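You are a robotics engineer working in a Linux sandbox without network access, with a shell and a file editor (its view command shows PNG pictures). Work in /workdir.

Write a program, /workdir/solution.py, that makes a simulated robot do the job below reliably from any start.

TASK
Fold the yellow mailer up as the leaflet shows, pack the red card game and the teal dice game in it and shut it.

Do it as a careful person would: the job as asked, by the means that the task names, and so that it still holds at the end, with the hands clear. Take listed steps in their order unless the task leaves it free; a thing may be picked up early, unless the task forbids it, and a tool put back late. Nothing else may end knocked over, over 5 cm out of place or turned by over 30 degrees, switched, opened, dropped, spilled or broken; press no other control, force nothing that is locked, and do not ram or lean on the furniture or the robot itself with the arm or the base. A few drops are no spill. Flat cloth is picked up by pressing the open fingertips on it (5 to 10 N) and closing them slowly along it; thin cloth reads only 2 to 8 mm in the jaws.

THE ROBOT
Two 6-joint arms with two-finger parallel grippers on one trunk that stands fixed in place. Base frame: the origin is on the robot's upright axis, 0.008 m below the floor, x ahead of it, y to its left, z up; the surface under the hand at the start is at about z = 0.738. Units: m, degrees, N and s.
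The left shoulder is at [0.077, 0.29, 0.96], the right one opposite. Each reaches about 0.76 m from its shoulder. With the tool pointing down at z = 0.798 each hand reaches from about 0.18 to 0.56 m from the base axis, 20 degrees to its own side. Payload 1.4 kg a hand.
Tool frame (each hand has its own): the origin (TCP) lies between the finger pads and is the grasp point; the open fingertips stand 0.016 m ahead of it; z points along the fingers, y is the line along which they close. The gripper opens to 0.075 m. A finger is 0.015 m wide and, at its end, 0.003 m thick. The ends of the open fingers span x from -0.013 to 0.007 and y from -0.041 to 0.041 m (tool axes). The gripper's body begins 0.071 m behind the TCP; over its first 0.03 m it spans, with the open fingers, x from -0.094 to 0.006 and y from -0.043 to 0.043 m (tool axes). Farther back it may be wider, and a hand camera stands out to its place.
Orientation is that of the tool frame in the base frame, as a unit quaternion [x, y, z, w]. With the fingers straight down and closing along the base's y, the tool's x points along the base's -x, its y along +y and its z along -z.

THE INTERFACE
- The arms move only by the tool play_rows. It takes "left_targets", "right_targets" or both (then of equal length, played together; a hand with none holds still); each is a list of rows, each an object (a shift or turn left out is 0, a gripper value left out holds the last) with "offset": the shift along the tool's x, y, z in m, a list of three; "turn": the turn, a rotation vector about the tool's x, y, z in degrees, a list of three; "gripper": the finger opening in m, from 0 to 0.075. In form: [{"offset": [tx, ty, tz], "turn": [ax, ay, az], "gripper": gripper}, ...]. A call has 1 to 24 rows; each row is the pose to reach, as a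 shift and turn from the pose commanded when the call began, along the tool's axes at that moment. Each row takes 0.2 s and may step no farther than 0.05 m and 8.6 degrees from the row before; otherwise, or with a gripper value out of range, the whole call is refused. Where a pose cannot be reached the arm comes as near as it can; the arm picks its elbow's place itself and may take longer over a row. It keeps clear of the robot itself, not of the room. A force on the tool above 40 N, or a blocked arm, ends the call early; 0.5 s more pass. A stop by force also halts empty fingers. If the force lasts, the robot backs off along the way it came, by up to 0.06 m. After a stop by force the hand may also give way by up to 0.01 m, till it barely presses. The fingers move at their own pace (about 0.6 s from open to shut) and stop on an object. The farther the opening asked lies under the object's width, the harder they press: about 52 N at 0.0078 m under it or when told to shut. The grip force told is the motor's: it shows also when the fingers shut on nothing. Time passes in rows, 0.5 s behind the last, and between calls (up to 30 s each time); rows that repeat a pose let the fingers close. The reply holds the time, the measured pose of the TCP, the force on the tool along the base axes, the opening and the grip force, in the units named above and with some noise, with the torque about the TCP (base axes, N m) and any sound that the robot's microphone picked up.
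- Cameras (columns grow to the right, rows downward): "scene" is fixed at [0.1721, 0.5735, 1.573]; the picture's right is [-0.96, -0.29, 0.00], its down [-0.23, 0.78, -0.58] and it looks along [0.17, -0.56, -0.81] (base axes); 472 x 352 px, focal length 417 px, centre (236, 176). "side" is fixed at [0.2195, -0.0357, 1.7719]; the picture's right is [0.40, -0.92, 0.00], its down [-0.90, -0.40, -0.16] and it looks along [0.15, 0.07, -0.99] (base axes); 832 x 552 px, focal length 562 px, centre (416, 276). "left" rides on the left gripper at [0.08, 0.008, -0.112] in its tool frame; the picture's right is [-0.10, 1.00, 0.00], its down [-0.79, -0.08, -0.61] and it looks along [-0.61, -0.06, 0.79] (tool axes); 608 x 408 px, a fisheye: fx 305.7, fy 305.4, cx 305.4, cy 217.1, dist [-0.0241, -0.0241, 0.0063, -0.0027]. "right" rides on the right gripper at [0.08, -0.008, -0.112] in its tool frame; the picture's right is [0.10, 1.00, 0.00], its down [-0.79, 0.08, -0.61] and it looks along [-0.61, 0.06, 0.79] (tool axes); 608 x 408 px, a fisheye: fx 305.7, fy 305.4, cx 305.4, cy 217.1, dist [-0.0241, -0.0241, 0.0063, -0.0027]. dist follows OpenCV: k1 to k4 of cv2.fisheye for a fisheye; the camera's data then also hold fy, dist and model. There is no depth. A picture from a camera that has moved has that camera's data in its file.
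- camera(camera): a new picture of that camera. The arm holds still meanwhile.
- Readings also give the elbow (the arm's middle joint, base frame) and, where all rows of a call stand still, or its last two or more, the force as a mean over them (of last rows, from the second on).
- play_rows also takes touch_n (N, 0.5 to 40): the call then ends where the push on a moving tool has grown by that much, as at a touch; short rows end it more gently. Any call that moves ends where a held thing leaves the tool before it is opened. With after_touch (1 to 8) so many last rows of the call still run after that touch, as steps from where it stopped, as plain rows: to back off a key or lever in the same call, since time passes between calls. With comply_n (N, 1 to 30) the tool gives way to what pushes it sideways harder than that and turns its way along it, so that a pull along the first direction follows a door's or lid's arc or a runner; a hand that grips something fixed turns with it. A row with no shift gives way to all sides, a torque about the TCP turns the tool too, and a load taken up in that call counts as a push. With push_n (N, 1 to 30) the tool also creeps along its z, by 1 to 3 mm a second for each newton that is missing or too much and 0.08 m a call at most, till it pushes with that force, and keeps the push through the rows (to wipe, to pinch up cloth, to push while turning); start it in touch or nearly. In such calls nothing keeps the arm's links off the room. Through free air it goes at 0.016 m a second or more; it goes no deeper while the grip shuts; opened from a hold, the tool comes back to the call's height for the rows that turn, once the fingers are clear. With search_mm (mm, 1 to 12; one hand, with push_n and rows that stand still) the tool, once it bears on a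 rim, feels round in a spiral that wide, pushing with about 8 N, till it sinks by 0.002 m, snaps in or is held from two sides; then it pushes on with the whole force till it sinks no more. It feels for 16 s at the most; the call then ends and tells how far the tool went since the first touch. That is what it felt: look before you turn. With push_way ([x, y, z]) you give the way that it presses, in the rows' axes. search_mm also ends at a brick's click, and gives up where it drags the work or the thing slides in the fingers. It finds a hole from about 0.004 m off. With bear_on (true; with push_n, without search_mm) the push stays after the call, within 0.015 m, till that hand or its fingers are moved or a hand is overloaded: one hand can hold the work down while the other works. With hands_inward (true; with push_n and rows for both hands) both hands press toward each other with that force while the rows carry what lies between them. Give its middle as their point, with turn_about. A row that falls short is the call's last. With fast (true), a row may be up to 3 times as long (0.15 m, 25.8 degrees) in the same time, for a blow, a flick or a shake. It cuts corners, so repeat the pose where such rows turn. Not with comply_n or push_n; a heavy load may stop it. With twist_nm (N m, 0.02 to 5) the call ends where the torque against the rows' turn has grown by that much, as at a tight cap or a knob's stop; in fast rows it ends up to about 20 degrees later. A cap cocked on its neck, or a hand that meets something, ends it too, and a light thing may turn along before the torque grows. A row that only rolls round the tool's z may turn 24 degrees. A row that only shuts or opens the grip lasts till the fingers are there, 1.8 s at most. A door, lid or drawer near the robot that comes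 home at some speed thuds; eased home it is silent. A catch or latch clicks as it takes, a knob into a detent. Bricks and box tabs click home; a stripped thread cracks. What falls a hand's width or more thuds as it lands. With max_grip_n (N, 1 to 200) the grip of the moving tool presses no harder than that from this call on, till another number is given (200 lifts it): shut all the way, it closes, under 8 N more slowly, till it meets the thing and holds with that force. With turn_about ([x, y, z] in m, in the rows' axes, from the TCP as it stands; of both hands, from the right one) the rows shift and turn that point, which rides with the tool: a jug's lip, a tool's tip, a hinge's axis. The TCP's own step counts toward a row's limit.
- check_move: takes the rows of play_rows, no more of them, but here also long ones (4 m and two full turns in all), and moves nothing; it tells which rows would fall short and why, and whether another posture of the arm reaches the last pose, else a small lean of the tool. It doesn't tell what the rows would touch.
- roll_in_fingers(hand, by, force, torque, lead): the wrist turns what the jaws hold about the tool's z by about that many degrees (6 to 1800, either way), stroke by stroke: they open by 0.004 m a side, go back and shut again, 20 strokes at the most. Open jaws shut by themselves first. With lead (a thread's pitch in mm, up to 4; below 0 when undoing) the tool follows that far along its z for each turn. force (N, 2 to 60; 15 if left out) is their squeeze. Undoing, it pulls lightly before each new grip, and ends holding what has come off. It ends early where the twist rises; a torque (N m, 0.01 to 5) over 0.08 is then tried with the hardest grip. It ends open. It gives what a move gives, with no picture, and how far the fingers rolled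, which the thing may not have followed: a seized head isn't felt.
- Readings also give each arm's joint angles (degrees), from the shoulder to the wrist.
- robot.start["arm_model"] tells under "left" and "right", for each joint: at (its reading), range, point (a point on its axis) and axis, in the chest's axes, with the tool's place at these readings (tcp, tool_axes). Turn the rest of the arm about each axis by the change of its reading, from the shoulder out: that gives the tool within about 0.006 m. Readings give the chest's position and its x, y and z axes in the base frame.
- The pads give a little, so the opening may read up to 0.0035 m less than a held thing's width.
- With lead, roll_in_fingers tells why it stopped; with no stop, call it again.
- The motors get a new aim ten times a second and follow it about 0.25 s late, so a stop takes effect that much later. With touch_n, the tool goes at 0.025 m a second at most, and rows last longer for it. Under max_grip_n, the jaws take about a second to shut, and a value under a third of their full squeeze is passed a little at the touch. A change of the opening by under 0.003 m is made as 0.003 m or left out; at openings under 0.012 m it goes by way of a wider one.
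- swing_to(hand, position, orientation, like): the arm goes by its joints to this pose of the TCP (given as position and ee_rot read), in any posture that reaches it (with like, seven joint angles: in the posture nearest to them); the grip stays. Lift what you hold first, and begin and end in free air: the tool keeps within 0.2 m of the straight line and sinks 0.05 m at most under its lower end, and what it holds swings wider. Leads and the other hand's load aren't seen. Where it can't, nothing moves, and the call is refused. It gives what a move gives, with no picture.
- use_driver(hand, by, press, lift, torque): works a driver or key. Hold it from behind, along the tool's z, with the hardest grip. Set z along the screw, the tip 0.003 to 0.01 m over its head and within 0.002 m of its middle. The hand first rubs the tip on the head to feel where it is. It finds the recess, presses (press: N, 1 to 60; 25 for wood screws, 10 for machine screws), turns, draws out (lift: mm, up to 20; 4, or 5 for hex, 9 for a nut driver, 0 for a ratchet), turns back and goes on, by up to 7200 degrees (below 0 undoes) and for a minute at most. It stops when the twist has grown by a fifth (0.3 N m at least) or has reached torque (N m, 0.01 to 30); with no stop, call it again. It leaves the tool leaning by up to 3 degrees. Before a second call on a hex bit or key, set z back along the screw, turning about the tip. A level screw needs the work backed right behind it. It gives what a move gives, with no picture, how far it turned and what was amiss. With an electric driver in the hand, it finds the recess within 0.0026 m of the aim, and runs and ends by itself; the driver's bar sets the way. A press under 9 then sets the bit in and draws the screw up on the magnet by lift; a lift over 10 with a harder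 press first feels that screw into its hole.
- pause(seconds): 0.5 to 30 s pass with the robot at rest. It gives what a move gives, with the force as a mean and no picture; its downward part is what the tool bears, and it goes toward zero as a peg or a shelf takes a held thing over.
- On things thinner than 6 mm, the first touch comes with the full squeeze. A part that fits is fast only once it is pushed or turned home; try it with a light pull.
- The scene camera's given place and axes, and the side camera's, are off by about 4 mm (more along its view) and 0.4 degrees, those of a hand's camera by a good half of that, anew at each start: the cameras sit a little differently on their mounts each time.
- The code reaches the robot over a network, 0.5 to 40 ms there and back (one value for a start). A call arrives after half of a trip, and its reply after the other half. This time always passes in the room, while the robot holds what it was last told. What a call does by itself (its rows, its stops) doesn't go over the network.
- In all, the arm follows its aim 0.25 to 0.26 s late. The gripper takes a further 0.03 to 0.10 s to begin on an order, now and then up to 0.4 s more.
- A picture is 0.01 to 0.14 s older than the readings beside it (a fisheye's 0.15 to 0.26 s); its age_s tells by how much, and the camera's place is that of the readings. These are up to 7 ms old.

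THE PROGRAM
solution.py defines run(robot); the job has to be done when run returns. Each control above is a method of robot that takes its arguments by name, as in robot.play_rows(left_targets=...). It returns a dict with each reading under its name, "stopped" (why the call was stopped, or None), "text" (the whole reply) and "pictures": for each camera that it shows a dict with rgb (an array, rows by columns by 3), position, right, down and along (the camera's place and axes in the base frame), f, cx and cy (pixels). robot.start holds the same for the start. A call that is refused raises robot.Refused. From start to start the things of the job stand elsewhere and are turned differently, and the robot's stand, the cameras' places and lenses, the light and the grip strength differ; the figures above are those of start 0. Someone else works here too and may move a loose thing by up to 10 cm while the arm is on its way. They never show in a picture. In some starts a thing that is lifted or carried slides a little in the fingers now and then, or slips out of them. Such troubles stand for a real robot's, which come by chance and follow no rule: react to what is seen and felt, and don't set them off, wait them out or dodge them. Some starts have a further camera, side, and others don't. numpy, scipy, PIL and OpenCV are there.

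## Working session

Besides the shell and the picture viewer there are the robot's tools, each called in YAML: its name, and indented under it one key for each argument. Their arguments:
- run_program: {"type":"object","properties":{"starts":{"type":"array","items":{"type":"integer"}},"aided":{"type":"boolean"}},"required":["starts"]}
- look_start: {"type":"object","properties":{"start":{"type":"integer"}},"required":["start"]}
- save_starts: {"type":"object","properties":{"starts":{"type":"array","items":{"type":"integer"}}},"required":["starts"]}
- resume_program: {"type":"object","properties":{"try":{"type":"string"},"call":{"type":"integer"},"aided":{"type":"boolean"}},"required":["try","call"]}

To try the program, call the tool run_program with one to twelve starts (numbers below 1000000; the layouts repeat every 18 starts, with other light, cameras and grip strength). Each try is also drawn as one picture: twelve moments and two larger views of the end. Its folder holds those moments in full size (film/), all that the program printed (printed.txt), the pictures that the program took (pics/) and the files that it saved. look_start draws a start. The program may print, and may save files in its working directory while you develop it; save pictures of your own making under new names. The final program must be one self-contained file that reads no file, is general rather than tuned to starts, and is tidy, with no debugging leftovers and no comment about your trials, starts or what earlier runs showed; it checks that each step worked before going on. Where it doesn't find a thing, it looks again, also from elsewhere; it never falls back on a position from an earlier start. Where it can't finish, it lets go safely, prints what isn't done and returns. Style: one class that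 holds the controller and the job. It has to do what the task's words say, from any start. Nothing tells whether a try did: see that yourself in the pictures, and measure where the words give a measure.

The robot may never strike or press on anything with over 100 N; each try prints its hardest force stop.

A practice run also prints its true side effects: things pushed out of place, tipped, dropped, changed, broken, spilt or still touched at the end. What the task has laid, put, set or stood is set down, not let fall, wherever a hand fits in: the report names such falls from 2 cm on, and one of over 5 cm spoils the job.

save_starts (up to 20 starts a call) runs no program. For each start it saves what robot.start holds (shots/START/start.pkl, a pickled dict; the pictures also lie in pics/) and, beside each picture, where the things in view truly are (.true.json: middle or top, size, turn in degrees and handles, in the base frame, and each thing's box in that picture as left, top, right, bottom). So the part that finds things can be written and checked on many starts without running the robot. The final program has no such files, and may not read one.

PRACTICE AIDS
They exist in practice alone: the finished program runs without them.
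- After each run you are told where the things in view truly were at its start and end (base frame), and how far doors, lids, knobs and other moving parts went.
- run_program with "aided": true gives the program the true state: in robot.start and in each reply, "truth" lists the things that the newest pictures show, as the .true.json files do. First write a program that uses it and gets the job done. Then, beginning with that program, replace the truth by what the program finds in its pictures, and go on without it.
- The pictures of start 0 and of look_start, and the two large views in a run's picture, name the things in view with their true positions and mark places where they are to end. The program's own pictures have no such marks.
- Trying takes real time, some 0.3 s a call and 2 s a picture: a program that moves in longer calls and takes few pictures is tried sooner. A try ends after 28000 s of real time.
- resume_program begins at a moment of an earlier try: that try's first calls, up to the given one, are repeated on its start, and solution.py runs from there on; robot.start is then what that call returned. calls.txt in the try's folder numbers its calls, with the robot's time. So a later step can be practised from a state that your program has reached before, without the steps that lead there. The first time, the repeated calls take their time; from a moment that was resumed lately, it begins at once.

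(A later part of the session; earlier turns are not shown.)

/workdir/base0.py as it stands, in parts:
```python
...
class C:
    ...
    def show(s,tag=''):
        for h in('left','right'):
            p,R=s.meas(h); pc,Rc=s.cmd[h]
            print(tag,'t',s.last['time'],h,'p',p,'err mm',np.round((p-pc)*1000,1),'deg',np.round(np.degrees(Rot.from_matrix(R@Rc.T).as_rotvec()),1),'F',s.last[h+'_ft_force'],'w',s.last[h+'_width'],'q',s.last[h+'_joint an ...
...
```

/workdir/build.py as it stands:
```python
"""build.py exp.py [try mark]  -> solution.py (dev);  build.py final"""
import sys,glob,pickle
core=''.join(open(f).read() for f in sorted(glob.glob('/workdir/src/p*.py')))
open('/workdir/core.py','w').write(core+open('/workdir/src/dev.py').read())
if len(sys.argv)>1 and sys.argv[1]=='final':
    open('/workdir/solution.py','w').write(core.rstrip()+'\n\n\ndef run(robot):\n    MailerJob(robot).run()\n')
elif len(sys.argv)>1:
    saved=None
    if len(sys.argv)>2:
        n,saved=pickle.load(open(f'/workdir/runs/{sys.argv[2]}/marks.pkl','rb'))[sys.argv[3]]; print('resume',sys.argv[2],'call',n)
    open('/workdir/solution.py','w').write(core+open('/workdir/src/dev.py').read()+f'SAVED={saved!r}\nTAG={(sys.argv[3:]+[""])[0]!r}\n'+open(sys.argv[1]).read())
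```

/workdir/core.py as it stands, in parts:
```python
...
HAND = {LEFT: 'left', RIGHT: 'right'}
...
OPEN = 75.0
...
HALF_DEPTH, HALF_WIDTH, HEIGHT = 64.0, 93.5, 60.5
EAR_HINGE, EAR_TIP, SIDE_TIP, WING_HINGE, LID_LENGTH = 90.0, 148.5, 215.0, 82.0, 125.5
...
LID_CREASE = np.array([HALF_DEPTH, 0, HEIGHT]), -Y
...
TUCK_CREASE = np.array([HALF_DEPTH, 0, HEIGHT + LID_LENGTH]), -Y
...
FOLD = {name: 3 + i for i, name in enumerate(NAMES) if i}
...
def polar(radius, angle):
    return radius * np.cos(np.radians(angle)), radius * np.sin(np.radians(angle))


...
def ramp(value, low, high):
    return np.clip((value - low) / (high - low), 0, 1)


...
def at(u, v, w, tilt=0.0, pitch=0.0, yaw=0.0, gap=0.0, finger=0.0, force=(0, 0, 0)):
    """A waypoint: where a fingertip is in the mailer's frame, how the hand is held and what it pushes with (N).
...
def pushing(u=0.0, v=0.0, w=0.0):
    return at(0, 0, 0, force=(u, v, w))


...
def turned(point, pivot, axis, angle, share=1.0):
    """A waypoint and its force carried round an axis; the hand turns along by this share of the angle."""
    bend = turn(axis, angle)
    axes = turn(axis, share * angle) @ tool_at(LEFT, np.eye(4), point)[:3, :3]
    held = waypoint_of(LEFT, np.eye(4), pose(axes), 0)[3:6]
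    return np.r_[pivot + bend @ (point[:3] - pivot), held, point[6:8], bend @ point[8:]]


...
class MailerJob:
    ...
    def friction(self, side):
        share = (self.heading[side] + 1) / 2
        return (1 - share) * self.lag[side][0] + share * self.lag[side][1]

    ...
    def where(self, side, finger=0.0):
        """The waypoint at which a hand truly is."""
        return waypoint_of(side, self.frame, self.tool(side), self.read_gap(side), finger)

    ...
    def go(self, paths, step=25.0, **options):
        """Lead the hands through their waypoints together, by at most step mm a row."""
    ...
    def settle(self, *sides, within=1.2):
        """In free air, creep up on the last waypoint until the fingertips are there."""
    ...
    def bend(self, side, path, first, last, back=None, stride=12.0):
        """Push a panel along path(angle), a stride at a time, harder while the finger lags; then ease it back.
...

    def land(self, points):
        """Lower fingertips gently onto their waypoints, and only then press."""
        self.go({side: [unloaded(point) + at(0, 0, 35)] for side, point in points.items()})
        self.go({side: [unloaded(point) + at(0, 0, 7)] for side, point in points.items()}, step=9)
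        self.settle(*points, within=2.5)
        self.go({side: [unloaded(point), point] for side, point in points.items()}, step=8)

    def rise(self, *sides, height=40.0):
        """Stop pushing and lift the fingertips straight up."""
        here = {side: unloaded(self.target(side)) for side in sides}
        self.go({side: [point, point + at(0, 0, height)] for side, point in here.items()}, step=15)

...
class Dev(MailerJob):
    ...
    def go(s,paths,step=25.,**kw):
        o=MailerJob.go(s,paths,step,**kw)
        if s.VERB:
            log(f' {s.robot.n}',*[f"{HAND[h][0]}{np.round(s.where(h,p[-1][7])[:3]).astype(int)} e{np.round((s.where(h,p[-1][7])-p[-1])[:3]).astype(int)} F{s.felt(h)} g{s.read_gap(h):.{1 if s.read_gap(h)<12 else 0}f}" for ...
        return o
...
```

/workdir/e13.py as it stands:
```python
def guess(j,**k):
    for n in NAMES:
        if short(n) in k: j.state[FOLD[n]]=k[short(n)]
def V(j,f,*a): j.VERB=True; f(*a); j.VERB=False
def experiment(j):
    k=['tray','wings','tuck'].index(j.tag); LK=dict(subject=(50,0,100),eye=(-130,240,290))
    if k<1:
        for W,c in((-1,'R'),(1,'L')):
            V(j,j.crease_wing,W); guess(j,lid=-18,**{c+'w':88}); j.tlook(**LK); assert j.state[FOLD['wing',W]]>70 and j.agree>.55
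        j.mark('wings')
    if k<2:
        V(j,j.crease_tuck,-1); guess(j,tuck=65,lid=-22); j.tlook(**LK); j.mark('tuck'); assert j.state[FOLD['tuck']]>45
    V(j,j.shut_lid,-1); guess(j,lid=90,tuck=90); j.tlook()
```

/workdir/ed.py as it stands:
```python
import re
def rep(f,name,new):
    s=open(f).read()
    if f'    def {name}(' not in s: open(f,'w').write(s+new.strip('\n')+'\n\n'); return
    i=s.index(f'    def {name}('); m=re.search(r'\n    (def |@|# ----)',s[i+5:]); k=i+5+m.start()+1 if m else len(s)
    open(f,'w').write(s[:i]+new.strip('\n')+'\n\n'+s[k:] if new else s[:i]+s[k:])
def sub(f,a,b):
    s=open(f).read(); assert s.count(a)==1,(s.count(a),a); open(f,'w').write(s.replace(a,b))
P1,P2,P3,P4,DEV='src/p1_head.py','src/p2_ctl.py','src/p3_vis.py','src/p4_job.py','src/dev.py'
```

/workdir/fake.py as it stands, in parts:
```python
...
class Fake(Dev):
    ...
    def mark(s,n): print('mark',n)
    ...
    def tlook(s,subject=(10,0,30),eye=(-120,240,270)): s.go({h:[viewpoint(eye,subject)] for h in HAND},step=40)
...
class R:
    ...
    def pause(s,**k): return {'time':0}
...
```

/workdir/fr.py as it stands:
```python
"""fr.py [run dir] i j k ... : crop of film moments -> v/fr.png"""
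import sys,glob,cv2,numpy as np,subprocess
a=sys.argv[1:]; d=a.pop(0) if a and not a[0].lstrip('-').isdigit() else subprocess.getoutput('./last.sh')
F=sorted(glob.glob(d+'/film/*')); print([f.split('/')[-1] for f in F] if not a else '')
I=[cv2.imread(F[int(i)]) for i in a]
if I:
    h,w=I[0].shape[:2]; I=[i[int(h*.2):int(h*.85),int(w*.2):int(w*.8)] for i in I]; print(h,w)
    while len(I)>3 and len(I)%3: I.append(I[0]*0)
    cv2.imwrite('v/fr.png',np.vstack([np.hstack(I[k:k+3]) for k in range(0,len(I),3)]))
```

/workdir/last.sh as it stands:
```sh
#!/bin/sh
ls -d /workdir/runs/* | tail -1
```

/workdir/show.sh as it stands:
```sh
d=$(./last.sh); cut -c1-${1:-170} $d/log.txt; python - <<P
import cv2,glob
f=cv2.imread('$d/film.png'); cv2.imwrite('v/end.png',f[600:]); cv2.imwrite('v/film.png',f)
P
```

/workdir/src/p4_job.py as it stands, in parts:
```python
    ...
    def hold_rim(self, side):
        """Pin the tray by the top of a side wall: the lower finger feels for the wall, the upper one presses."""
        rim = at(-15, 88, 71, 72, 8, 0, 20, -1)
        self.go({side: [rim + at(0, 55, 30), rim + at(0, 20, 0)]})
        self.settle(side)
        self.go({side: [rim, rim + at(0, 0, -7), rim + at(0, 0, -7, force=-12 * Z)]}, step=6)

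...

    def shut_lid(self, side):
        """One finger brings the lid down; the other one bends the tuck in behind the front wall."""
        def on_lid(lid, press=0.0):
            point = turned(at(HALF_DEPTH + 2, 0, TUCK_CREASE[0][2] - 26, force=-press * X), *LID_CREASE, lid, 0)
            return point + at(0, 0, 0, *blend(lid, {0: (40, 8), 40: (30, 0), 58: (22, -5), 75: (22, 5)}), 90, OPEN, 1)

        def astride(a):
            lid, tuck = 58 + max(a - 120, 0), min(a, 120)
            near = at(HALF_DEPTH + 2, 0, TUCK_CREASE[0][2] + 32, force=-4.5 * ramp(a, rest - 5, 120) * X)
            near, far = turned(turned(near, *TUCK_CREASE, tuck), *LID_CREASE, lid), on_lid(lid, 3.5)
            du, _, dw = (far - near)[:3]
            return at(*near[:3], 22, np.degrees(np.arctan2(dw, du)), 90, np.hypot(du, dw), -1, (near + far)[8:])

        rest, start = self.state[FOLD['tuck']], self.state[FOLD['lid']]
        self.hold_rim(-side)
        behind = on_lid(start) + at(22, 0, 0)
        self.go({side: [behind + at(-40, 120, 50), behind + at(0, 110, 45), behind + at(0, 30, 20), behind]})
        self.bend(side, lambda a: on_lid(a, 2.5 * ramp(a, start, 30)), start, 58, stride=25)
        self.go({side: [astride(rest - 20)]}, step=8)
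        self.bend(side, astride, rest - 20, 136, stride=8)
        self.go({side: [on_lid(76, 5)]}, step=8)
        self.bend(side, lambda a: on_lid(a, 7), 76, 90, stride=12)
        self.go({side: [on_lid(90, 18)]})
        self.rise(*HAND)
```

```bash
cd /workdir && cat > sh.sh <<'E'
./show.sh 260 | sed -E 's/ e\[[^]]*\]//g; s/ [LR](o|fe|be)=(89|90)//g; s/ [LR]t=8[12]//g; s/ [LR]i=98//g; s/ (front|back)=(88|89|90|91)//g' | cut -c1-${1:-200}
E
chmod +x sh.sh; ./sh.sh
```

```text
 368 l[111 105 218] F[-0.2 -0. -0.1] g69 lid=-27 Rw=8 M[398 -32 733] -11
 369 l[129 47 192] F[-0.6 0.2 -0.2] g69 
 grip [2.2] lid=-26 tuck=26 M[408 -34 733] -11
 371 l[80 47 206] F[-1.4 0.8 -2.2] g2.2 lid=-10 tuck=10 M[401 -31 733] -11
 372 r[64 148 165] F[0.2 -0.7 -0.5] g69 M[400 -31 733] -11
 373 r[68 96 133] F[-0.2 0.2 -0.1] g69 
 grip [2.2] lid=-7 tuck=6 Rw=9
 375 r[67 97 133] F[0.2 -0.4 -0.4] g2.2 
 377 r[57 88 136] F[1.4 -1. -1.3] g2.2 lid=-5 tuck=5 Rw=62 M[403 -31 733] -11
 jaws 40.0 [40.0] lid=-6 tuck=6 Rw=52 M[401 -31 733] -11
 379 r[8 117 175] F[0.3 0.3 -0.3] g40 lid=-7 tuck=7 M[401 -30 733] -11
 380 r[61 119 141] F[0. -0.9 -0.8] g25 M[400 -30 733] -11
 382 r[43 50 139] F[0.9 -1.8 -0.5] g26 l[73 45 205] F[-0.3 -1.1 -1.9] g2.2 lid=-10 tuck=9 Rw=148 M[391 -31 733] -11
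 jaws 10 [9.4] lid=-9 tuck=7 Rw=170 M[390 -31 733] -12
 jaws 75.0 [74.9] Rw=128
 385 r[81 157 177] F[0.5 -0.3 0. ] g75 Rw=89 M[390 -31 733] -11
 386 l[81 54 199] F[-0.7 0.5 0. ] g2.2 lid=-21 M[374 -19 735] -11 tilt1
 jaws 40.0 [40.0] M[374 -19 733] -11
 388 l[115 110 229] F[0.1 0.1 0.2] g40 
look [374.5 -19.3 732.4 -11.5 89.4 90.9 -21. ] d [-24.4 15.2 -0. ] 0.82 336 lid=-21 tuck=7 Rw=89 M[374 -19 733] -11
 392 r[115 101 220] F[-0.5 0.5 0.3] g72 
 393 r[116 48 194] F[-0.1 0. -0.1] g72 
 grip [2.2] tuck=22 M[381 -20 734] -11 tilt1
 395 r[76 49 201] F[-0.4 0.4 -2.1] g2.2 lid=-11 tuck=11 M[368 -18 733] -12
 396 l[72 147 164] F[-0.5 0.1 -0. ] g69 M[367 -18 733] -12
 397 l[68 96 129] F[-0.1 0.5 0.8] g69 
 grip [2.2] lid=-7 tuck=7 M[371 -19 733] -11
 399 l[66 96 130] F[0.1 0.5 0.4] g2.2 
 401 l[55 89 133] F[0.7 -0.5 -0.4] g2.2 lid=0 tuck=6 Lw=62 M[370 -18 739] -12 tilt6
 jaws 40.0 [40.0] lid=-8 tuck=8 Lw=52 M[371 -19 733] -12
 403 l[6 116 173] F[-0.2 0.4 0.3] g40 M[370 -19 733] -12
 404 l[58 119 130] F[-0.1 0.8 1.2] g25 
 406 l[46 47 137] F[0.7 -1. 0.5] g26 r[73 49 202] F[-0.1 -2. -1.9] g2.2 lid=-9 tuck=9 Lw=150 M[366 -18 734] -11
 jaws 10 [9.7] tuck=8 Lw=170 M[365 -17 734] -11
 jaws 75.0 [74.9] tuck=9 Lw=128 M[364 -18 734] -11
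 409 l[81 156 179] F[-0.3 0.1 0. ] g75 Lw=90
 410 r[100 49 197] F[-0.1 0. 0.2] g2.2 lid=-16 tuck=8 M[371 -18 735] -11 tilt1
 jaws 40.0 [40.0] M[371 -18 733] -11
 412 r[106 112 224] F[0.4 0. 0.1] g40 
look [371.2 -18.9 732.4 -11.4 89.5 90.5 -16.7] d [-3.3 0.4 0. ] 0.80 337 lid=-16 tuck=8 Lw=90 Rw=89 M[371 -18 733] -11
== MARK wings 415
 416 l[-16 108 70] F[-0.8 0.8 0.3] g20 
 420 l[-16 88 63] F[0.2 -0.3 -12.1] g21 
 421 r[105 37 234] F[-0.2 -0.2 -0.1] g72 
 422 r[103 -11 195] F[0.4 -0.6 0.1] g72 
 grip [2.2] lid=-19 tuck=19
 424 r[71 -12 204] F[-1.1 0.4 0.5] g2.2 lid=-5 tuck=7
 426 r[96 -14 187] F[-0. 0.9 -0.1] g2.2 lid=-20 tuck=76 M[372 -18 733] -10
 jaws 40.0 [40.0] tuck=61
 428 r[65 44 212] F[-0.4 1.2 0.4] g40 
 429 l[-14 91 81] F[-0. -0.1 -0.7] g20 
look [372.4 -19. 732.4 -11. 89.5 89.2 -19.9] d [1.2 -0.1 0.4] 0.82 366 lid=-20 tuck=61 Lw=90 Rw=89 M[372 -18 733] -10
== MARK tuck 432
 433 l[-14 108 71] F[-0.4 0.1 0.1] g20 
 434 l[-16 88 63] F[0.7 -0.5 -11.9] g21 
 435 r[123 1 157] F[0.3 -0.9 -1. ] g75 lid=-19 tuck=64
 436 r[74 -1 157] F[-0.9 0.4 0.7] g75 lid=-4 tuck=63
 437 r[47 1 155] F[-1.2 0.1 0.5] g75 lid=9 tuck=61
 438 r[21 2 147] F[-1.7 0.1 -0. ] g75 lid=25 M[371 -18 733] -11
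 439 r[3 2 136] F[-1.9 -0.5 -1.2] g75 lid=38 M[370 -19 733] -11
 440 r[0 2 135] F[-2.5 -2.4 -6.1] g75 lid=40 tuck=59 M[369 -19 733] -12
 441 r[-1 1 134] F[-3.6 -2.5 -8.6] g75 tuck=58
 442 r[-2 2 134] F[-4.7 -2.4 -10.7] g75 lid=41
 443 r[-2 1 134] F[-5.1 -2.5 -11.7] g75 
 444 r[-2 1 134] F[-5.1 -2.5 -11.7] g75 
 445 r[-2 1 134] F[-5.1 -2.5 -11.7] g75 M[369 -18 733] -12
 446 r[-2 1 134] F[-5.1 -2.5 -11.7] g75 
 447 r[-2 1 134] F[-5.1 -2.5 -11.7] g75 
 448 r[-24 4 148] F[-7.9 -5.2 -11.3] g58 lid=15 tuck=96
 449 r[-26 1 142] F[-7.4 -5.3 -11.3] g56 lid=17 tuck=101 M[367 -17 733] -13
 450 r[-3 -3 124] F[1. -5.4 -18.3] g75 lid=45 tuck=67 M[366 -16 733] -14
 451 r[-3 -1 118] F[3.3 -6.7 -24.2] g75 lid=49 tuck=66
  STOP 452 row 2 (right hand): the force on the tool passed its limit [0.4, -0.5, 0.0] [-0.7, 0.4, 4.0]
EXC RuntimeError('a move ended early') ['experiment:1115', 'V:1106', 'shut_lid:1020', 'go:1074', 'go:416', 'play:1086', 'play:461']
END t 721.9 calls 452 lid=46 tuck=62 Lw=90 Rw=89 M[370 -18 733] -13
```

```bash
cd /workdir && python fr.py; python fr.py 9 10 11
```

```text
['00_549s.png', '01_578s.png', '02_578s.png', '03_609s.png', '04_609s.png', '05_645s.png', '06_645s.png', '07_682s.png', '08_682s.png', '09_720s.png', '10_720s.png', '11_722s.png']

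400 640
```

View /workdir/v/fr.png

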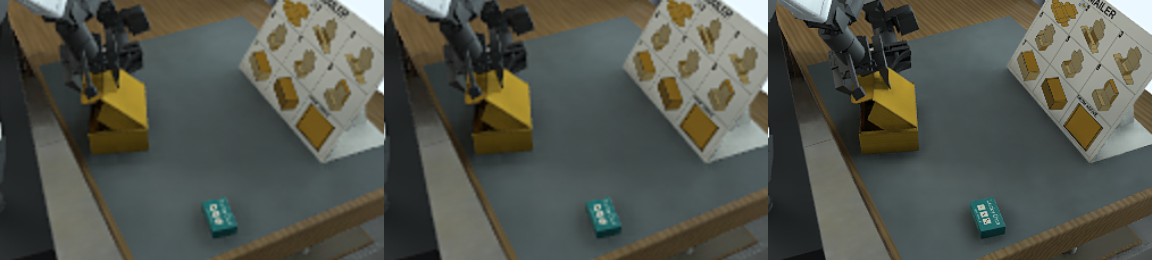

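View /workdir/v/end.png

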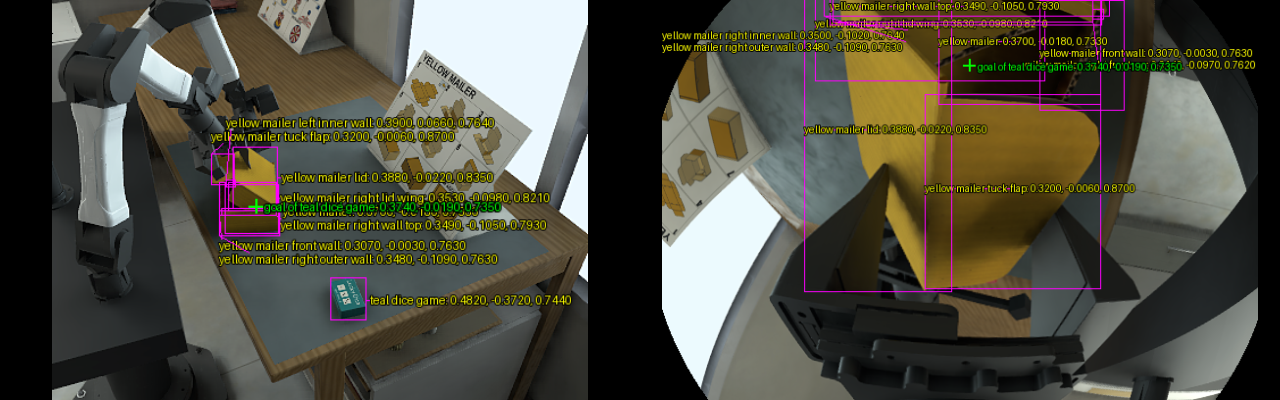

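```bash
cd /workdir
sed -i 's/TUCK_CREASE\[0\]\[2\] - 26/TUCK_CREASE[0][2] - 16/' src/p4_job.py; cat > t.py <<'E'
from ed import *
sub(P4,'''        self.bend(side, lambda a: on_lid(a, 2.5 * ramp(a, start, 30)), start, 58, stride=25)
''','''        if not self.bend(side, lambda a: on_lid(a, 2.5 * ramp(a, start, 30)), start, 58, stride=25):
            raise RuntimeError('the lid would not come down')
''')
sub(P4,"behind = on_lid(start) + at(22, 0, 0)","behind = on_lid(start) + at(18, 0, 0)")
sub(P4,"behind + at(0, 30, 20), behind]})\n","behind + at(0, 30, 20), behind]})\n        self.settle(side, within=2)\n")
E
python t.py; python build.py && python fake.py e13.py 057_start3 tuck; python build.py e13.py 057_start3 tuck
```

```text
call 450 hands 104 at 1/2 margin -0 C [-43   5  90  22  64  90  31]
call 451 hands 99 at 1/2 margin -18 C [-45   5  83  22  68  90  31]
call 452 hands 96 at 0/1 margin -33 C [-46   5  77  22  71  90  31]
call 453 hands 96 at 0/6 margin -15 C [-79  -1  86  22   5  90  75]
resume 057_start3 call 432
```

resume_program:
  try: "057_start3"
  call: 432
  aided: true

```text
start 3: the program ran to its end; ended at 731 s after 27 calls; force stops 0; side effects: none; picture: runs/058_start3/film.png
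truly, at the start (base frame, m): yellow mailer middle [0.369, -0.066, 0.733], turned -104.0 degrees; red card game middle [0.392, 0.307, 0.743], turned 127.0 degrees; yellow mailer inside top [0.372, -0.067, 0.735], turned -104.0 degrees; teal dice game middle [0.482, -0.372, 0.744], turned -94.0 degrees; yellow mailer left front ear middle [0.307, 0.071, 0.733], turned to -0.0 degrees (shut 90.0, open 0.0); yellow mailer right outer wall middle [0.339, -0.186, 0.733], turned to 0.0 degrees (shut 90.0, open 0.0); yellow mailer right wall top middle [0.332, -0.218, 0.733], turned to 0.0 degrees (shut 90.0, open 0.0); yellow mailer left outer wall middle [0.398, 0.053, 0.733], turned to 0.0 degrees (shut 90.0, open 0.0); yellow mailer right back ear middle [0.43, -0.203, 0.733], turned to 0.0 degrees (shut 90.0, open 0.0); yellow mailer left wall top middle [0.405, 0.085, 0.733], turned to 0.0 degrees (shut 90.0, open 0.0); yellow mailer right inner wall middle [0.324, -0.249, 0.733], turned to 0.0 degrees (shut 90.0, open 0.0); yellow mailer left inner wall middle [0.413, 0.117, 0.733], turned to 0.0 degrees (shut 90.0, open 0.0); yellow mailer right front ear middle [0.251, -0.159, 0.733], turned to -0.0 degrees (shut 90.0, open 0.0); yellow mailer front wall middle [0.278, -0.044, 0.733], turned to 0.0 degrees (shut 90.0, open 0.0); yellow mailer back wall middle [0.46, -0.088, 0.733], turned to -0.0 degrees (shut 90.0, open 0.0); yellow mailer left back ear middle [0.486, 0.027, 0.733], turned to 0.0 degrees (shut 90.0, open 0.0)
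truly, at the end (base frame, m): yellow mailer middle [0.361, -0.02, 0.733], turned -104.0 degrees; red card game middle [0.392, 0.307, 0.743], turned 127.0 degrees; yellow mailer inside top [0.364, -0.021, 0.735], turned -104.0 degrees; teal dice game middle [0.482, -0.372, 0.744], turned -94.0 degrees; yellow mailer right lid wing middle [0.338, -0.099, 0.811], turned to 89.1 degrees (shut 90.0, open 0.0); yellow mailer left lid wing middle [0.379, 0.06, 0.81], turned to 90.3 degrees (shut 90.0, open 0.0); yellow mailer tuck flap middle [0.297, -0.003, 0.857], turned to 46.3 degrees (shut 90.0, open 0.0); yellow mailer right wall top middle [0.338, -0.107, 0.793], turned to 81.6 degrees (shut 90.0, open 0.0); yellow mailer left wall top middle [0.383, 0.068, 0.793], turned to 81.6 degrees (shut 90.0, open 0.0); yellow mailer lid middle [0.371, -0.022, 0.828], turned to 54.3 degrees (shut 90.0, open 0.0); yellow mailer right outer wall middle [0.337, -0.11, 0.763], turned to 89.6 degrees (shut 90.0, open 0.0); yellow mailer right inner wall middle [0.339, -0.103, 0.764], turned to 97.7 degrees (shut 90.0, open 0.0); yellow mailer left outer wall middle [0.384, 0.071, 0.763], turned to 89.6 degrees (shut 90.0, open 0.0); yellow mailer left inner wall middle [0.382, 0.064, 0.764], turned to 97.6 degrees (shut 90.0, open 0.0); yellow mailer front wall middle [0.299, -0.004, 0.763], turned to 90.9 degrees (shut 90.0, open 0.0); yellow mailer back wall middle [0.422, -0.035, 0.763], turned to 91.3 degrees (shut 90.0, open 0.0)
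truly, parts that move: yellow mailer left front ear turns from 90 (shut) to 0 (open) degrees: -0 at the start, -0 to -0 on the way, -0 at the end; yellow mailer right outer wall turns from 90 (shut) to 0 (open) degrees: 0 at the start, 0 to 89.6 on the way, 89.6 at the end; yellow mailer right wall top turns from 90 (shut) to 0 (open) degrees: 0 at the start, 0 to 81.6 on the way, 81.6 at the end; yellow mailer left outer wall turns from 90 (shut) to 0 (open) degrees: 0 at the start, 0 to 89.9 on the way, 89.6 at the end; yellow mailer right back ear turns from 90 (shut) to 0 (open) degrees: 0 at the start, 0 to 0 on the way, 0 at the end; yellow mailer left wall top turns from 90 (shut) to 0 (open) degrees: 0 at the start, 0 to 81.6 on the way, 81.6 at the end; yellow mailer right inner wall turns from 90 (shut) to 0 (open) degrees: 0 at the start, 0 to 97.7 on the way, 97.7 at the end; yellow mailer left inner wall turns from 90 (shut) to 0 (open) degrees: 0 at the start, 0 to 97.8 on the way, 97.6 at the end
```

```bash
cd /workdir && ./sh.sh
```

```text
 433 l[-14 108 71] F[0.7 -0.6 0.1] g20 lid=-20 tuck=61 Lw=90 Rw=89 M[372 -18 733] -10
 435 l[-16 88 63] F[-0.4 -0. -11.6] g21 
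 436 r[120 1 163] F[0.1 -0.3 -0.4] g75 lid=-19
 437 r[77 -1 168] F[-0.7 0.2 0.4] g75 lid=-5
 438 r[50 0 166] F[-1.1 0.1 0.4] g75 lid=6
 439 r[22 1 159] F[-1.5 0.4 0.3] g75 lid=22
 440 r[0 2 148] F[-1.6 0.1 -0.5] g75 lid=35 M[371 -18 733] -11
 441 r[-16 1 132] F[-1.4 -0.3 -1. ] g75 lid=48
 442 r[-25 1 120] F[-1.5 -0.3 -1.2] g75 lid=56
 443 r[-85 5 120] F[-0.5 0.4 -1.3] g46 lid=62 M[365 -20 733] -14
 444 r[-84 2 110] F[-0.6 0.7 -0.8] g46 lid=63
 445 r[-82 3 98] F[0.4 1.2 -0.6] g44 lid=66 tuck=63
 446 r[-78 5 89] F[1.3 1.1 -0.9] g41 lid=69 tuck=72
 447 r[-51 14 75] F[-1.4 -0. -1.3] g75 lid=84 tuck=60 M[364 -20 733] -14
 448 r[-53 13 70] F[-0.2 -0.9 -7. ] g75 lid=87 tuck=46
 449 r[-50 14 69] F[2.8 -3.8 -14.2] g75 tuck=37
 450 r[-51 14 69] F[2.8 -3.8 -15. ] g75 tuck=36
 451 r[-51 14 69] F[2.7 -3.6 -15.5] g75 tuck=34
 452 r[-51 13 69] F[2.6 -3.4 -16.6] g75 tuck=33
 453 r[-51 13 69] F[2.5 -3.4 -18.4] g75 tuck=31
 454 r[-51 13 69] F[2.6 -3.2 -20.2] g75 lid=88 tuck=29
 455 r[-52 16 64] F[1.9 -2.1 -24.6] g75 tuck=27
 456 l[-19 90 92] F[0.8 0.1 -0. ] g20 r[-82 -1 99] F[-0.6 -0.3 0.1] g75 lid=69 tuck=46 M[366 -12 733] -15
look [362.9 -21.9 732.4 -15.3 90.9 91.3 54.9] d [-9.5 -2.9 -4.3] 0.92 269 lid=54 tuck=46 Lw=90 Rw=89 M[361 -20 733] -14
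END t 730.9 calls 459 lid=54 tuck=46 Lw=90 Rw=89 M[361 -20 733] -14
```

```bash
cd /workdir
cat > t.py <<'E'
from ed import *
sub(P2,"    def land(self, points):",'''    def steer(self, side, path):
        """Keep a fingertip on its waypoints against a load that isn't known well. Gives False if it strays."""
        extra = np.zeros(3)
        for point in path:
            self.go({side: [point + pushing(*extra)]}, step=8)
            missing = (point - self.where(side, point[7]))[:3]
            extra = np.clip(extra + 0.11 * missing, -4, 4)
            if np.linalg.norm(missing) > 20:
                return False
        return True

    def land(self, points):''')
rep(P4,'shut_lid','''
    def shut_lid(self, side):
        """One finger on the tuck brings the lid down and the tuck in behind the front wall; the other shuts it."""
        def on_tuck(lid, tuck):
            normal = (40 * ramp(tuck, rest - 2, rest + 4) + 2.5 * max(tuck - rest, 0)) / 32
            lever, across = polar(LID_LENGTH, tuck)
            along = (200 * ramp(lid, start - 10, 45) * (normal > 0) - normal * (32 + lever)) / across
            point = at(HALF_DEPTH + 2.5, -38, TUCK_CREASE[0][2] + 32, force=(-normal, 0, along))
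            point = turned(turned(point, *TUCK_CREASE, tuck, 0), *LID_CREASE, lid, 0)
            return point + at(0, 0, 0, np.interp(lid, (0, 55), (42, 25)), 22, 90, 58, -1)

        def on_lid(lid, press):
            point = turned(at(HALF_DEPTH + 4, -38, HEIGHT + 63, force=-press * X), *LID_CREASE, lid, 0)
            return point + at(0, 0, 0, 25, np.interp(lid, (74, 80), (16, 0)), 90, np.interp(lid, (74, 80), (58, OPEN)), 1)

        rest, start = self.state[FOLD['tuck']], self.state[FOLD['lid']]
        self.hold_rim(-side)
        above = on_tuck(start, rest - 30)
        self.go({side: [above + at(-20, 150, 30), above + at(0, 0, 25), above]})
        self.settle(side, within=2)
        course = [(start, rest), *((lid, rest + 10) for lid in np.arange(start + 4, 52, 9)),
                  *((56, tuck) for tuck in np.linspace(rest + 12, 120, 7)), *((lid, 120) for lid in (57, 61, 65, 69, 72))]
        if not self.steer(side, [on_tuck(*angles) for angles in course]):
            raise RuntimeError('the tuck could not be steered in')
        self.go({side: [on_lid(74, 4) + pushing(u=4)]}, step=6)
        self.go({side: [on_lid(80, 5), on_lid(90, 6), on_lid(90, 15)]}, step=6)
        self.rise(*HAND)
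''')
sub(P4,"rim + at(0, 0, -7, force=-12 * Z)","rim + at(0, 0, -7, force=-17 * Z)")
sub('e13.py',"guess(j,lid=90,tuck=90); j.tlook()","guess(j,lid=90,tuck=90); j.tlook(); j.mark('shut'); assert j.state[FOLD['lid']]>75; V(j,j.hold,-1,at(-52,0,62,25,10,90,force=-20*Z)); V(j,j.rise,-1); j.robot.pause(seconds=10); j.tlook()")
E
python t.py; python build.py && python fake.py e13.py 057_start3 tuck; python build.py e13.py 057_start3 tuck
```

```text
mark shut
call 461 hands -0 at 4/5 margin 48 e [-52   0  90  25  10  90   0]
call 462 hands 6 at 0/1 margin 57 e [-52   0 100  25  10  90   0]
call 463 hands -3 at 1/3 margin 53 e [-52   0  72  25  10  90   0]
call 464 hands -0 at 0/4 margin 37 C [-52   0  65  25  10  90   0]
call 465 hands -4 at 1/4 margin 51 e [-52   0 105  25  10  90   0]
resume 057_start3 call 432
```

```bash
cd /workdir && sed -i "s/>75; V(j,j.hold/>75; j.go({1:[at(-20,260,150,25,10,60,OPEN)]}); V(j,j.hold/" e13.py; python build.py && python fake.py e13.py 057_start3 tuck; python build.py e13.py 057_start3 tuck
```

```text
mark shut
resume 057_start3 call 432
```

resume_program:
  try: "057_start3"
  call: 432
  aided: true

```text
start 3: the program ran to its end; ended at 759 s after 43 calls; force stops 0; side effects: none; picture: runs/059_start3/film.png
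truly, at the start (base frame, m): yellow mailer middle [0.369, -0.066, 0.733], turned -104.0 degrees; red card game middle [0.392, 0.307, 0.743], turned 127.0 degrees; yellow mailer inside top [0.372, -0.067, 0.735], turned -104.0 degrees; teal dice game middle [0.482, -0.372, 0.744], turned -94.0 degrees; yellow mailer left front ear middle [0.307, 0.071, 0.733], turned to -0.0 degrees (shut 90.0, open 0.0); yellow mailer right outer wall middle [0.339, -0.186, 0.733], turned to 0.0 degrees (shut 90.0, open 0.0); yellow mailer right wall top middle [0.332, -0.218, 0.733], turned to 0.0 degrees (shut 90.0, open 0.0); yellow mailer left outer wall middle [0.398, 0.053, 0.733], turned to 0.0 degrees (shut 90.0, open 0.0); yellow mailer right back ear middle [0.43, -0.203, 0.733], turned to 0.0 degrees (shut 90.0, open 0.0); yellow mailer left wall top middle [0.405, 0.085, 0.733], turned to 0.0 degrees (shut 90.0, open 0.0); yellow mailer right inner wall middle [0.324, -0.249, 0.733], turned to 0.0 degrees (shut 90.0, open 0.0); yellow mailer left inner wall middle [0.413, 0.117, 0.733], turned to 0.0 degrees (shut 90.0, open 0.0); yellow mailer right front ear middle [0.251, -0.159, 0.733], turned to -0.0 degrees (shut 90.0, open 0.0); yellow mailer front wall middle [0.278, -0.044, 0.733], turned to 0.0 degrees (shut 90.0, open 0.0); yellow mailer back wall middle [0.46, -0.088, 0.733], turned to -0.0 degrees (shut 90.0, open 0.0); yellow mailer left back ear middle [0.486, 0.027, 0.733], turned to 0.0 degrees (shut 90.0, open 0.0)
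truly, at the end (base frame, m): yellow mailer middle [0.372, -0.018, 0.733], turned -101.0 degrees; red card game middle [0.392, 0.307, 0.743], turned 127.0 degrees; yellow mailer inside top [0.376, -0.018, 0.735], turned -101.0 degrees; teal dice game middle [0.482, -0.372, 0.744], turned -94.0 degrees; yellow mailer left wall top middle [0.388, 0.071, 0.793], turned to 81.6 degrees (shut 90.0, open 0.0); yellow mailer right wall top middle [0.355, -0.106, 0.793], turned to 81.6 degrees (shut 90.0, open 0.0); yellow mailer left lid wing middle [0.386, 0.063, 0.768], turned to 90.4 degrees (shut 90.0, open 0.0); yellow mailer right lid wing middle [0.356, -0.099, 0.768], turned to 89.2 degrees (shut 90.0, open 0.0); yellow mailer left outer wall middle [0.389, 0.074, 0.763], turned to 89.6 degrees (shut 90.0, open 0.0); yellow mailer left inner wall middle [0.388, 0.067, 0.764], turned to 97.6 degrees (shut 90.0, open 0.0); yellow mailer right outer wall middle [0.355, -0.11, 0.763], turned to 89.6 degrees (shut 90.0, open 0.0); yellow mailer right inner wall middle [0.356, -0.103, 0.764], turned to 97.6 degrees (shut 90.0, open 0.0); yellow mailer lid middle [0.372, -0.018, 0.79], turned to 91.0 degrees (shut 90.0, open 0.0); yellow mailer front wall middle [0.308, -0.006, 0.763], turned to 89.3 degrees (shut 90.0, open 0.0); yellow mailer tuck flap middle [0.311, -0.007, 0.762], turned to 88.5 degrees (shut 90.0, open 0.0); yellow mailer back wall middle [0.434, -0.029, 0.763], turned to 91.1 degrees (shut 90.0, open 0.0)
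truly, parts that move: yellow mailer left front ear turns from 90 (shut) to 0 (open) degrees: -0 at the start, -0 to -0 on the way, -0 at the end; yellow mailer right outer wall turns from 90 (shut) to 0 (open) degrees: 0 at the start, 0 to 89.6 on the way, 89.6 at the end; yellow mailer right wall top turns from 90 (shut) to 0 (open) degrees: 0 at the start, 0 to 81.6 on the way, 81.6 at the end; yellow mailer left outer wall turns from 90 (shut) to 0 (open) degrees: 0 at the start, 0 to 89.8 on the way, 89.6 at the end; yellow mailer right back ear turns from 90 (shut) to 0 (open) degrees: 0 at the start, 0 to 0 on the way, 0 at the end; yellow mailer left wall top turns from 90 (shut) to 0 (open) degrees: 0 at the start, 0 to 81.6 on the way, 81.6 at the end; yellow mailer right inner wall turns from 90 (shut) to 0 (open) degrees: 0 at the start, 0 to 97.7 on the way, 97.6 at the end; yellow mailer left inner wall turns from 90 (shut) to 0 (open) degrees: 0 at the start, 0 to 97.7 on the way, 97.6 at the end
```

```bash
cd /workdir && ./sh.sh
```

```text
 433 l[-14 108 71] F[1. -0.8 -0. ] g20 lid=-20 tuck=61 Lw=90 Rw=89 M[372 -18 733] -10
 434 l[-14 88 64] F[-0.4 -0.1 -17.2] g22 
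 435 r[104 -39 214] F[0.1 -0.3 -0.4] g57 
 437 r[87 -36 201] F[-0.5 0.5 0.2] g57 lid=-16 tuck=62
 438 r[76 -36 201] F[-1. 0.3 -1.2] g57 lid=-12 tuck=69
 439 r[53 -36 200] F[-0.8 -0.3 -1.3] g57 lid=-3 tuck=70
 440 r[29 -39 196] F[-1. 0.5 -0.4] g57 lid=8 tuck=71
 441 r[7 -40 190] F[-0.3 0.5 -0.5] g57 lid=15
 442 r[-10 -40 181] F[-0.6 0.5 -0.3] g57 lid=23
 443 r[-28 -39 168] F[-0.1 0.2 -1. ] g57 lid=31
 444 r[-44 -38 152] F[-0.2 0.5 -0.8] g57 lid=41
 445 r[-57 -38 133] F[-0.3 0.7 -0.4] g57 lid=50 tuck=72
 446 r[-67 -38 112] F[0.3 0.7 -0.3] g57 lid=60
 447 r[-64 -37 108] F[1.1 0.4 -0.8] g57 tuck=76
 448 r[-61 -37 105] F[1.9 0.2 -1.1] g57 tuck=86
 449 r[-57 -37 103] F[2.7 -0.2 -1.6] g57 lid=61 tuck=97
 450 r[-53 -37 102] F[3.5 -0.6 -2.4] g57 tuck=105
 451 r[-49 -37 99] F[4.3 -0.4 -2.3] g57 lid=63 tuck=114
 452 r[-46 -37 98] F[5.5 -0.4 -2.7] g57 lid=65 tuck=118
 453 r[-46 -37 98] F[6. -1. -3.5] g57 
 454 r[-48 -37 90] F[6.3 -1.1 -3.1] g57 lid=69 tuck=119
 455 r[-50 -36 81] F[6.2 -0.8 -2. ] g57 back=87 lid=74
 456 r[-52 -36 73] F[6.6 -1.1 -1.7] g57 lid=78 tuck=120
 457 r[-51 -36 68] F[7.1 -1.8 -2.1] g57 lid=80
 458 r[-1 -30 77] F[4.1 -1.2 -4.8] g58 lid=82 tuck=106 M[373 -18 733] -10
 459 r[5 -31 64] F[-0.9 -0.5 -15.3] g75 lid=91 tuck=89 M[371 -18 733] -11
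 460 l[-14 91 97] F[0.9 -0.8 -0.8] g20 r[-34 -36 103] F[0. -0.2 0.3] g75 
look [372.8 -19.7 732.4 -11.1 89.3 91.2 92.4] d [0.5 -0.7 -0.1] 0.83 280 lid=91 tuck=89 Lw=90 Rw=89 M[371 -18 733] -11
== MARK shut 463
 465 r[-53 1 90] F[0. -0.2 -0.3] g0.0 
 466 r[-53 2 97] F[-0.2 0.1 1.1] g0.0 
 467 r[-54 2 71] F[-0.2 0.2 0.2] g0.0 
 470 r[-54 3 62] F[-0.3 0.7 -19.5] g0.0 M[371 -18 733] -10
 471 r[-50 0 105] F[-0.2 0.3 0.4] g0.0 M[372 -18 733] -11
look [372.8 -21. 732.4 -11.4 89.3 91.1 92.2] d [-0.1 -1.3 -0.2] 0.82 280 lid=91 tuck=89 Lw=90 Rw=89 M[372 -18 733] -11
END t 758.5 calls 475 lid=91 tuck=89 Lw=90 Rw=89 M[372 -18 733] -11
```

View /workdir/v/end.png

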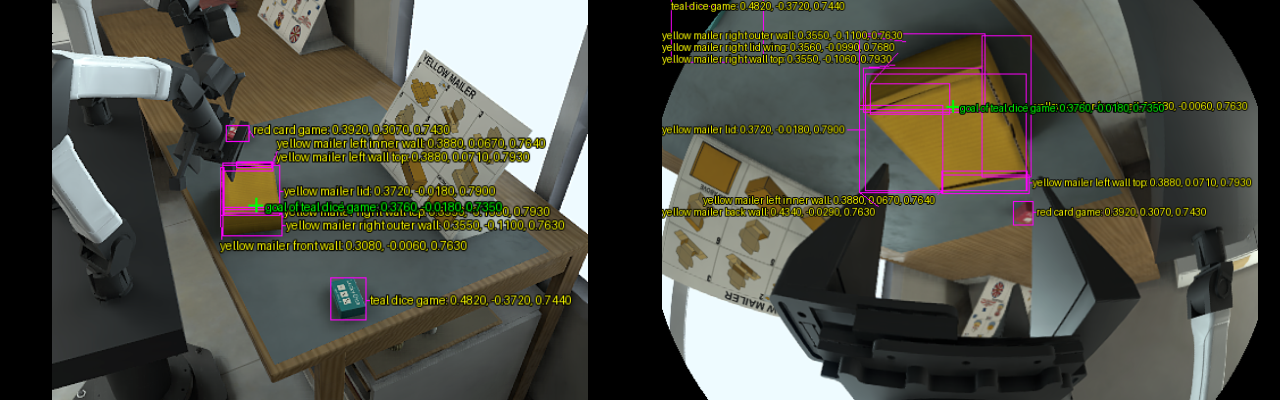

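```bash
cd /workdir
cp -r src src_059
```

```text
(no output)
```

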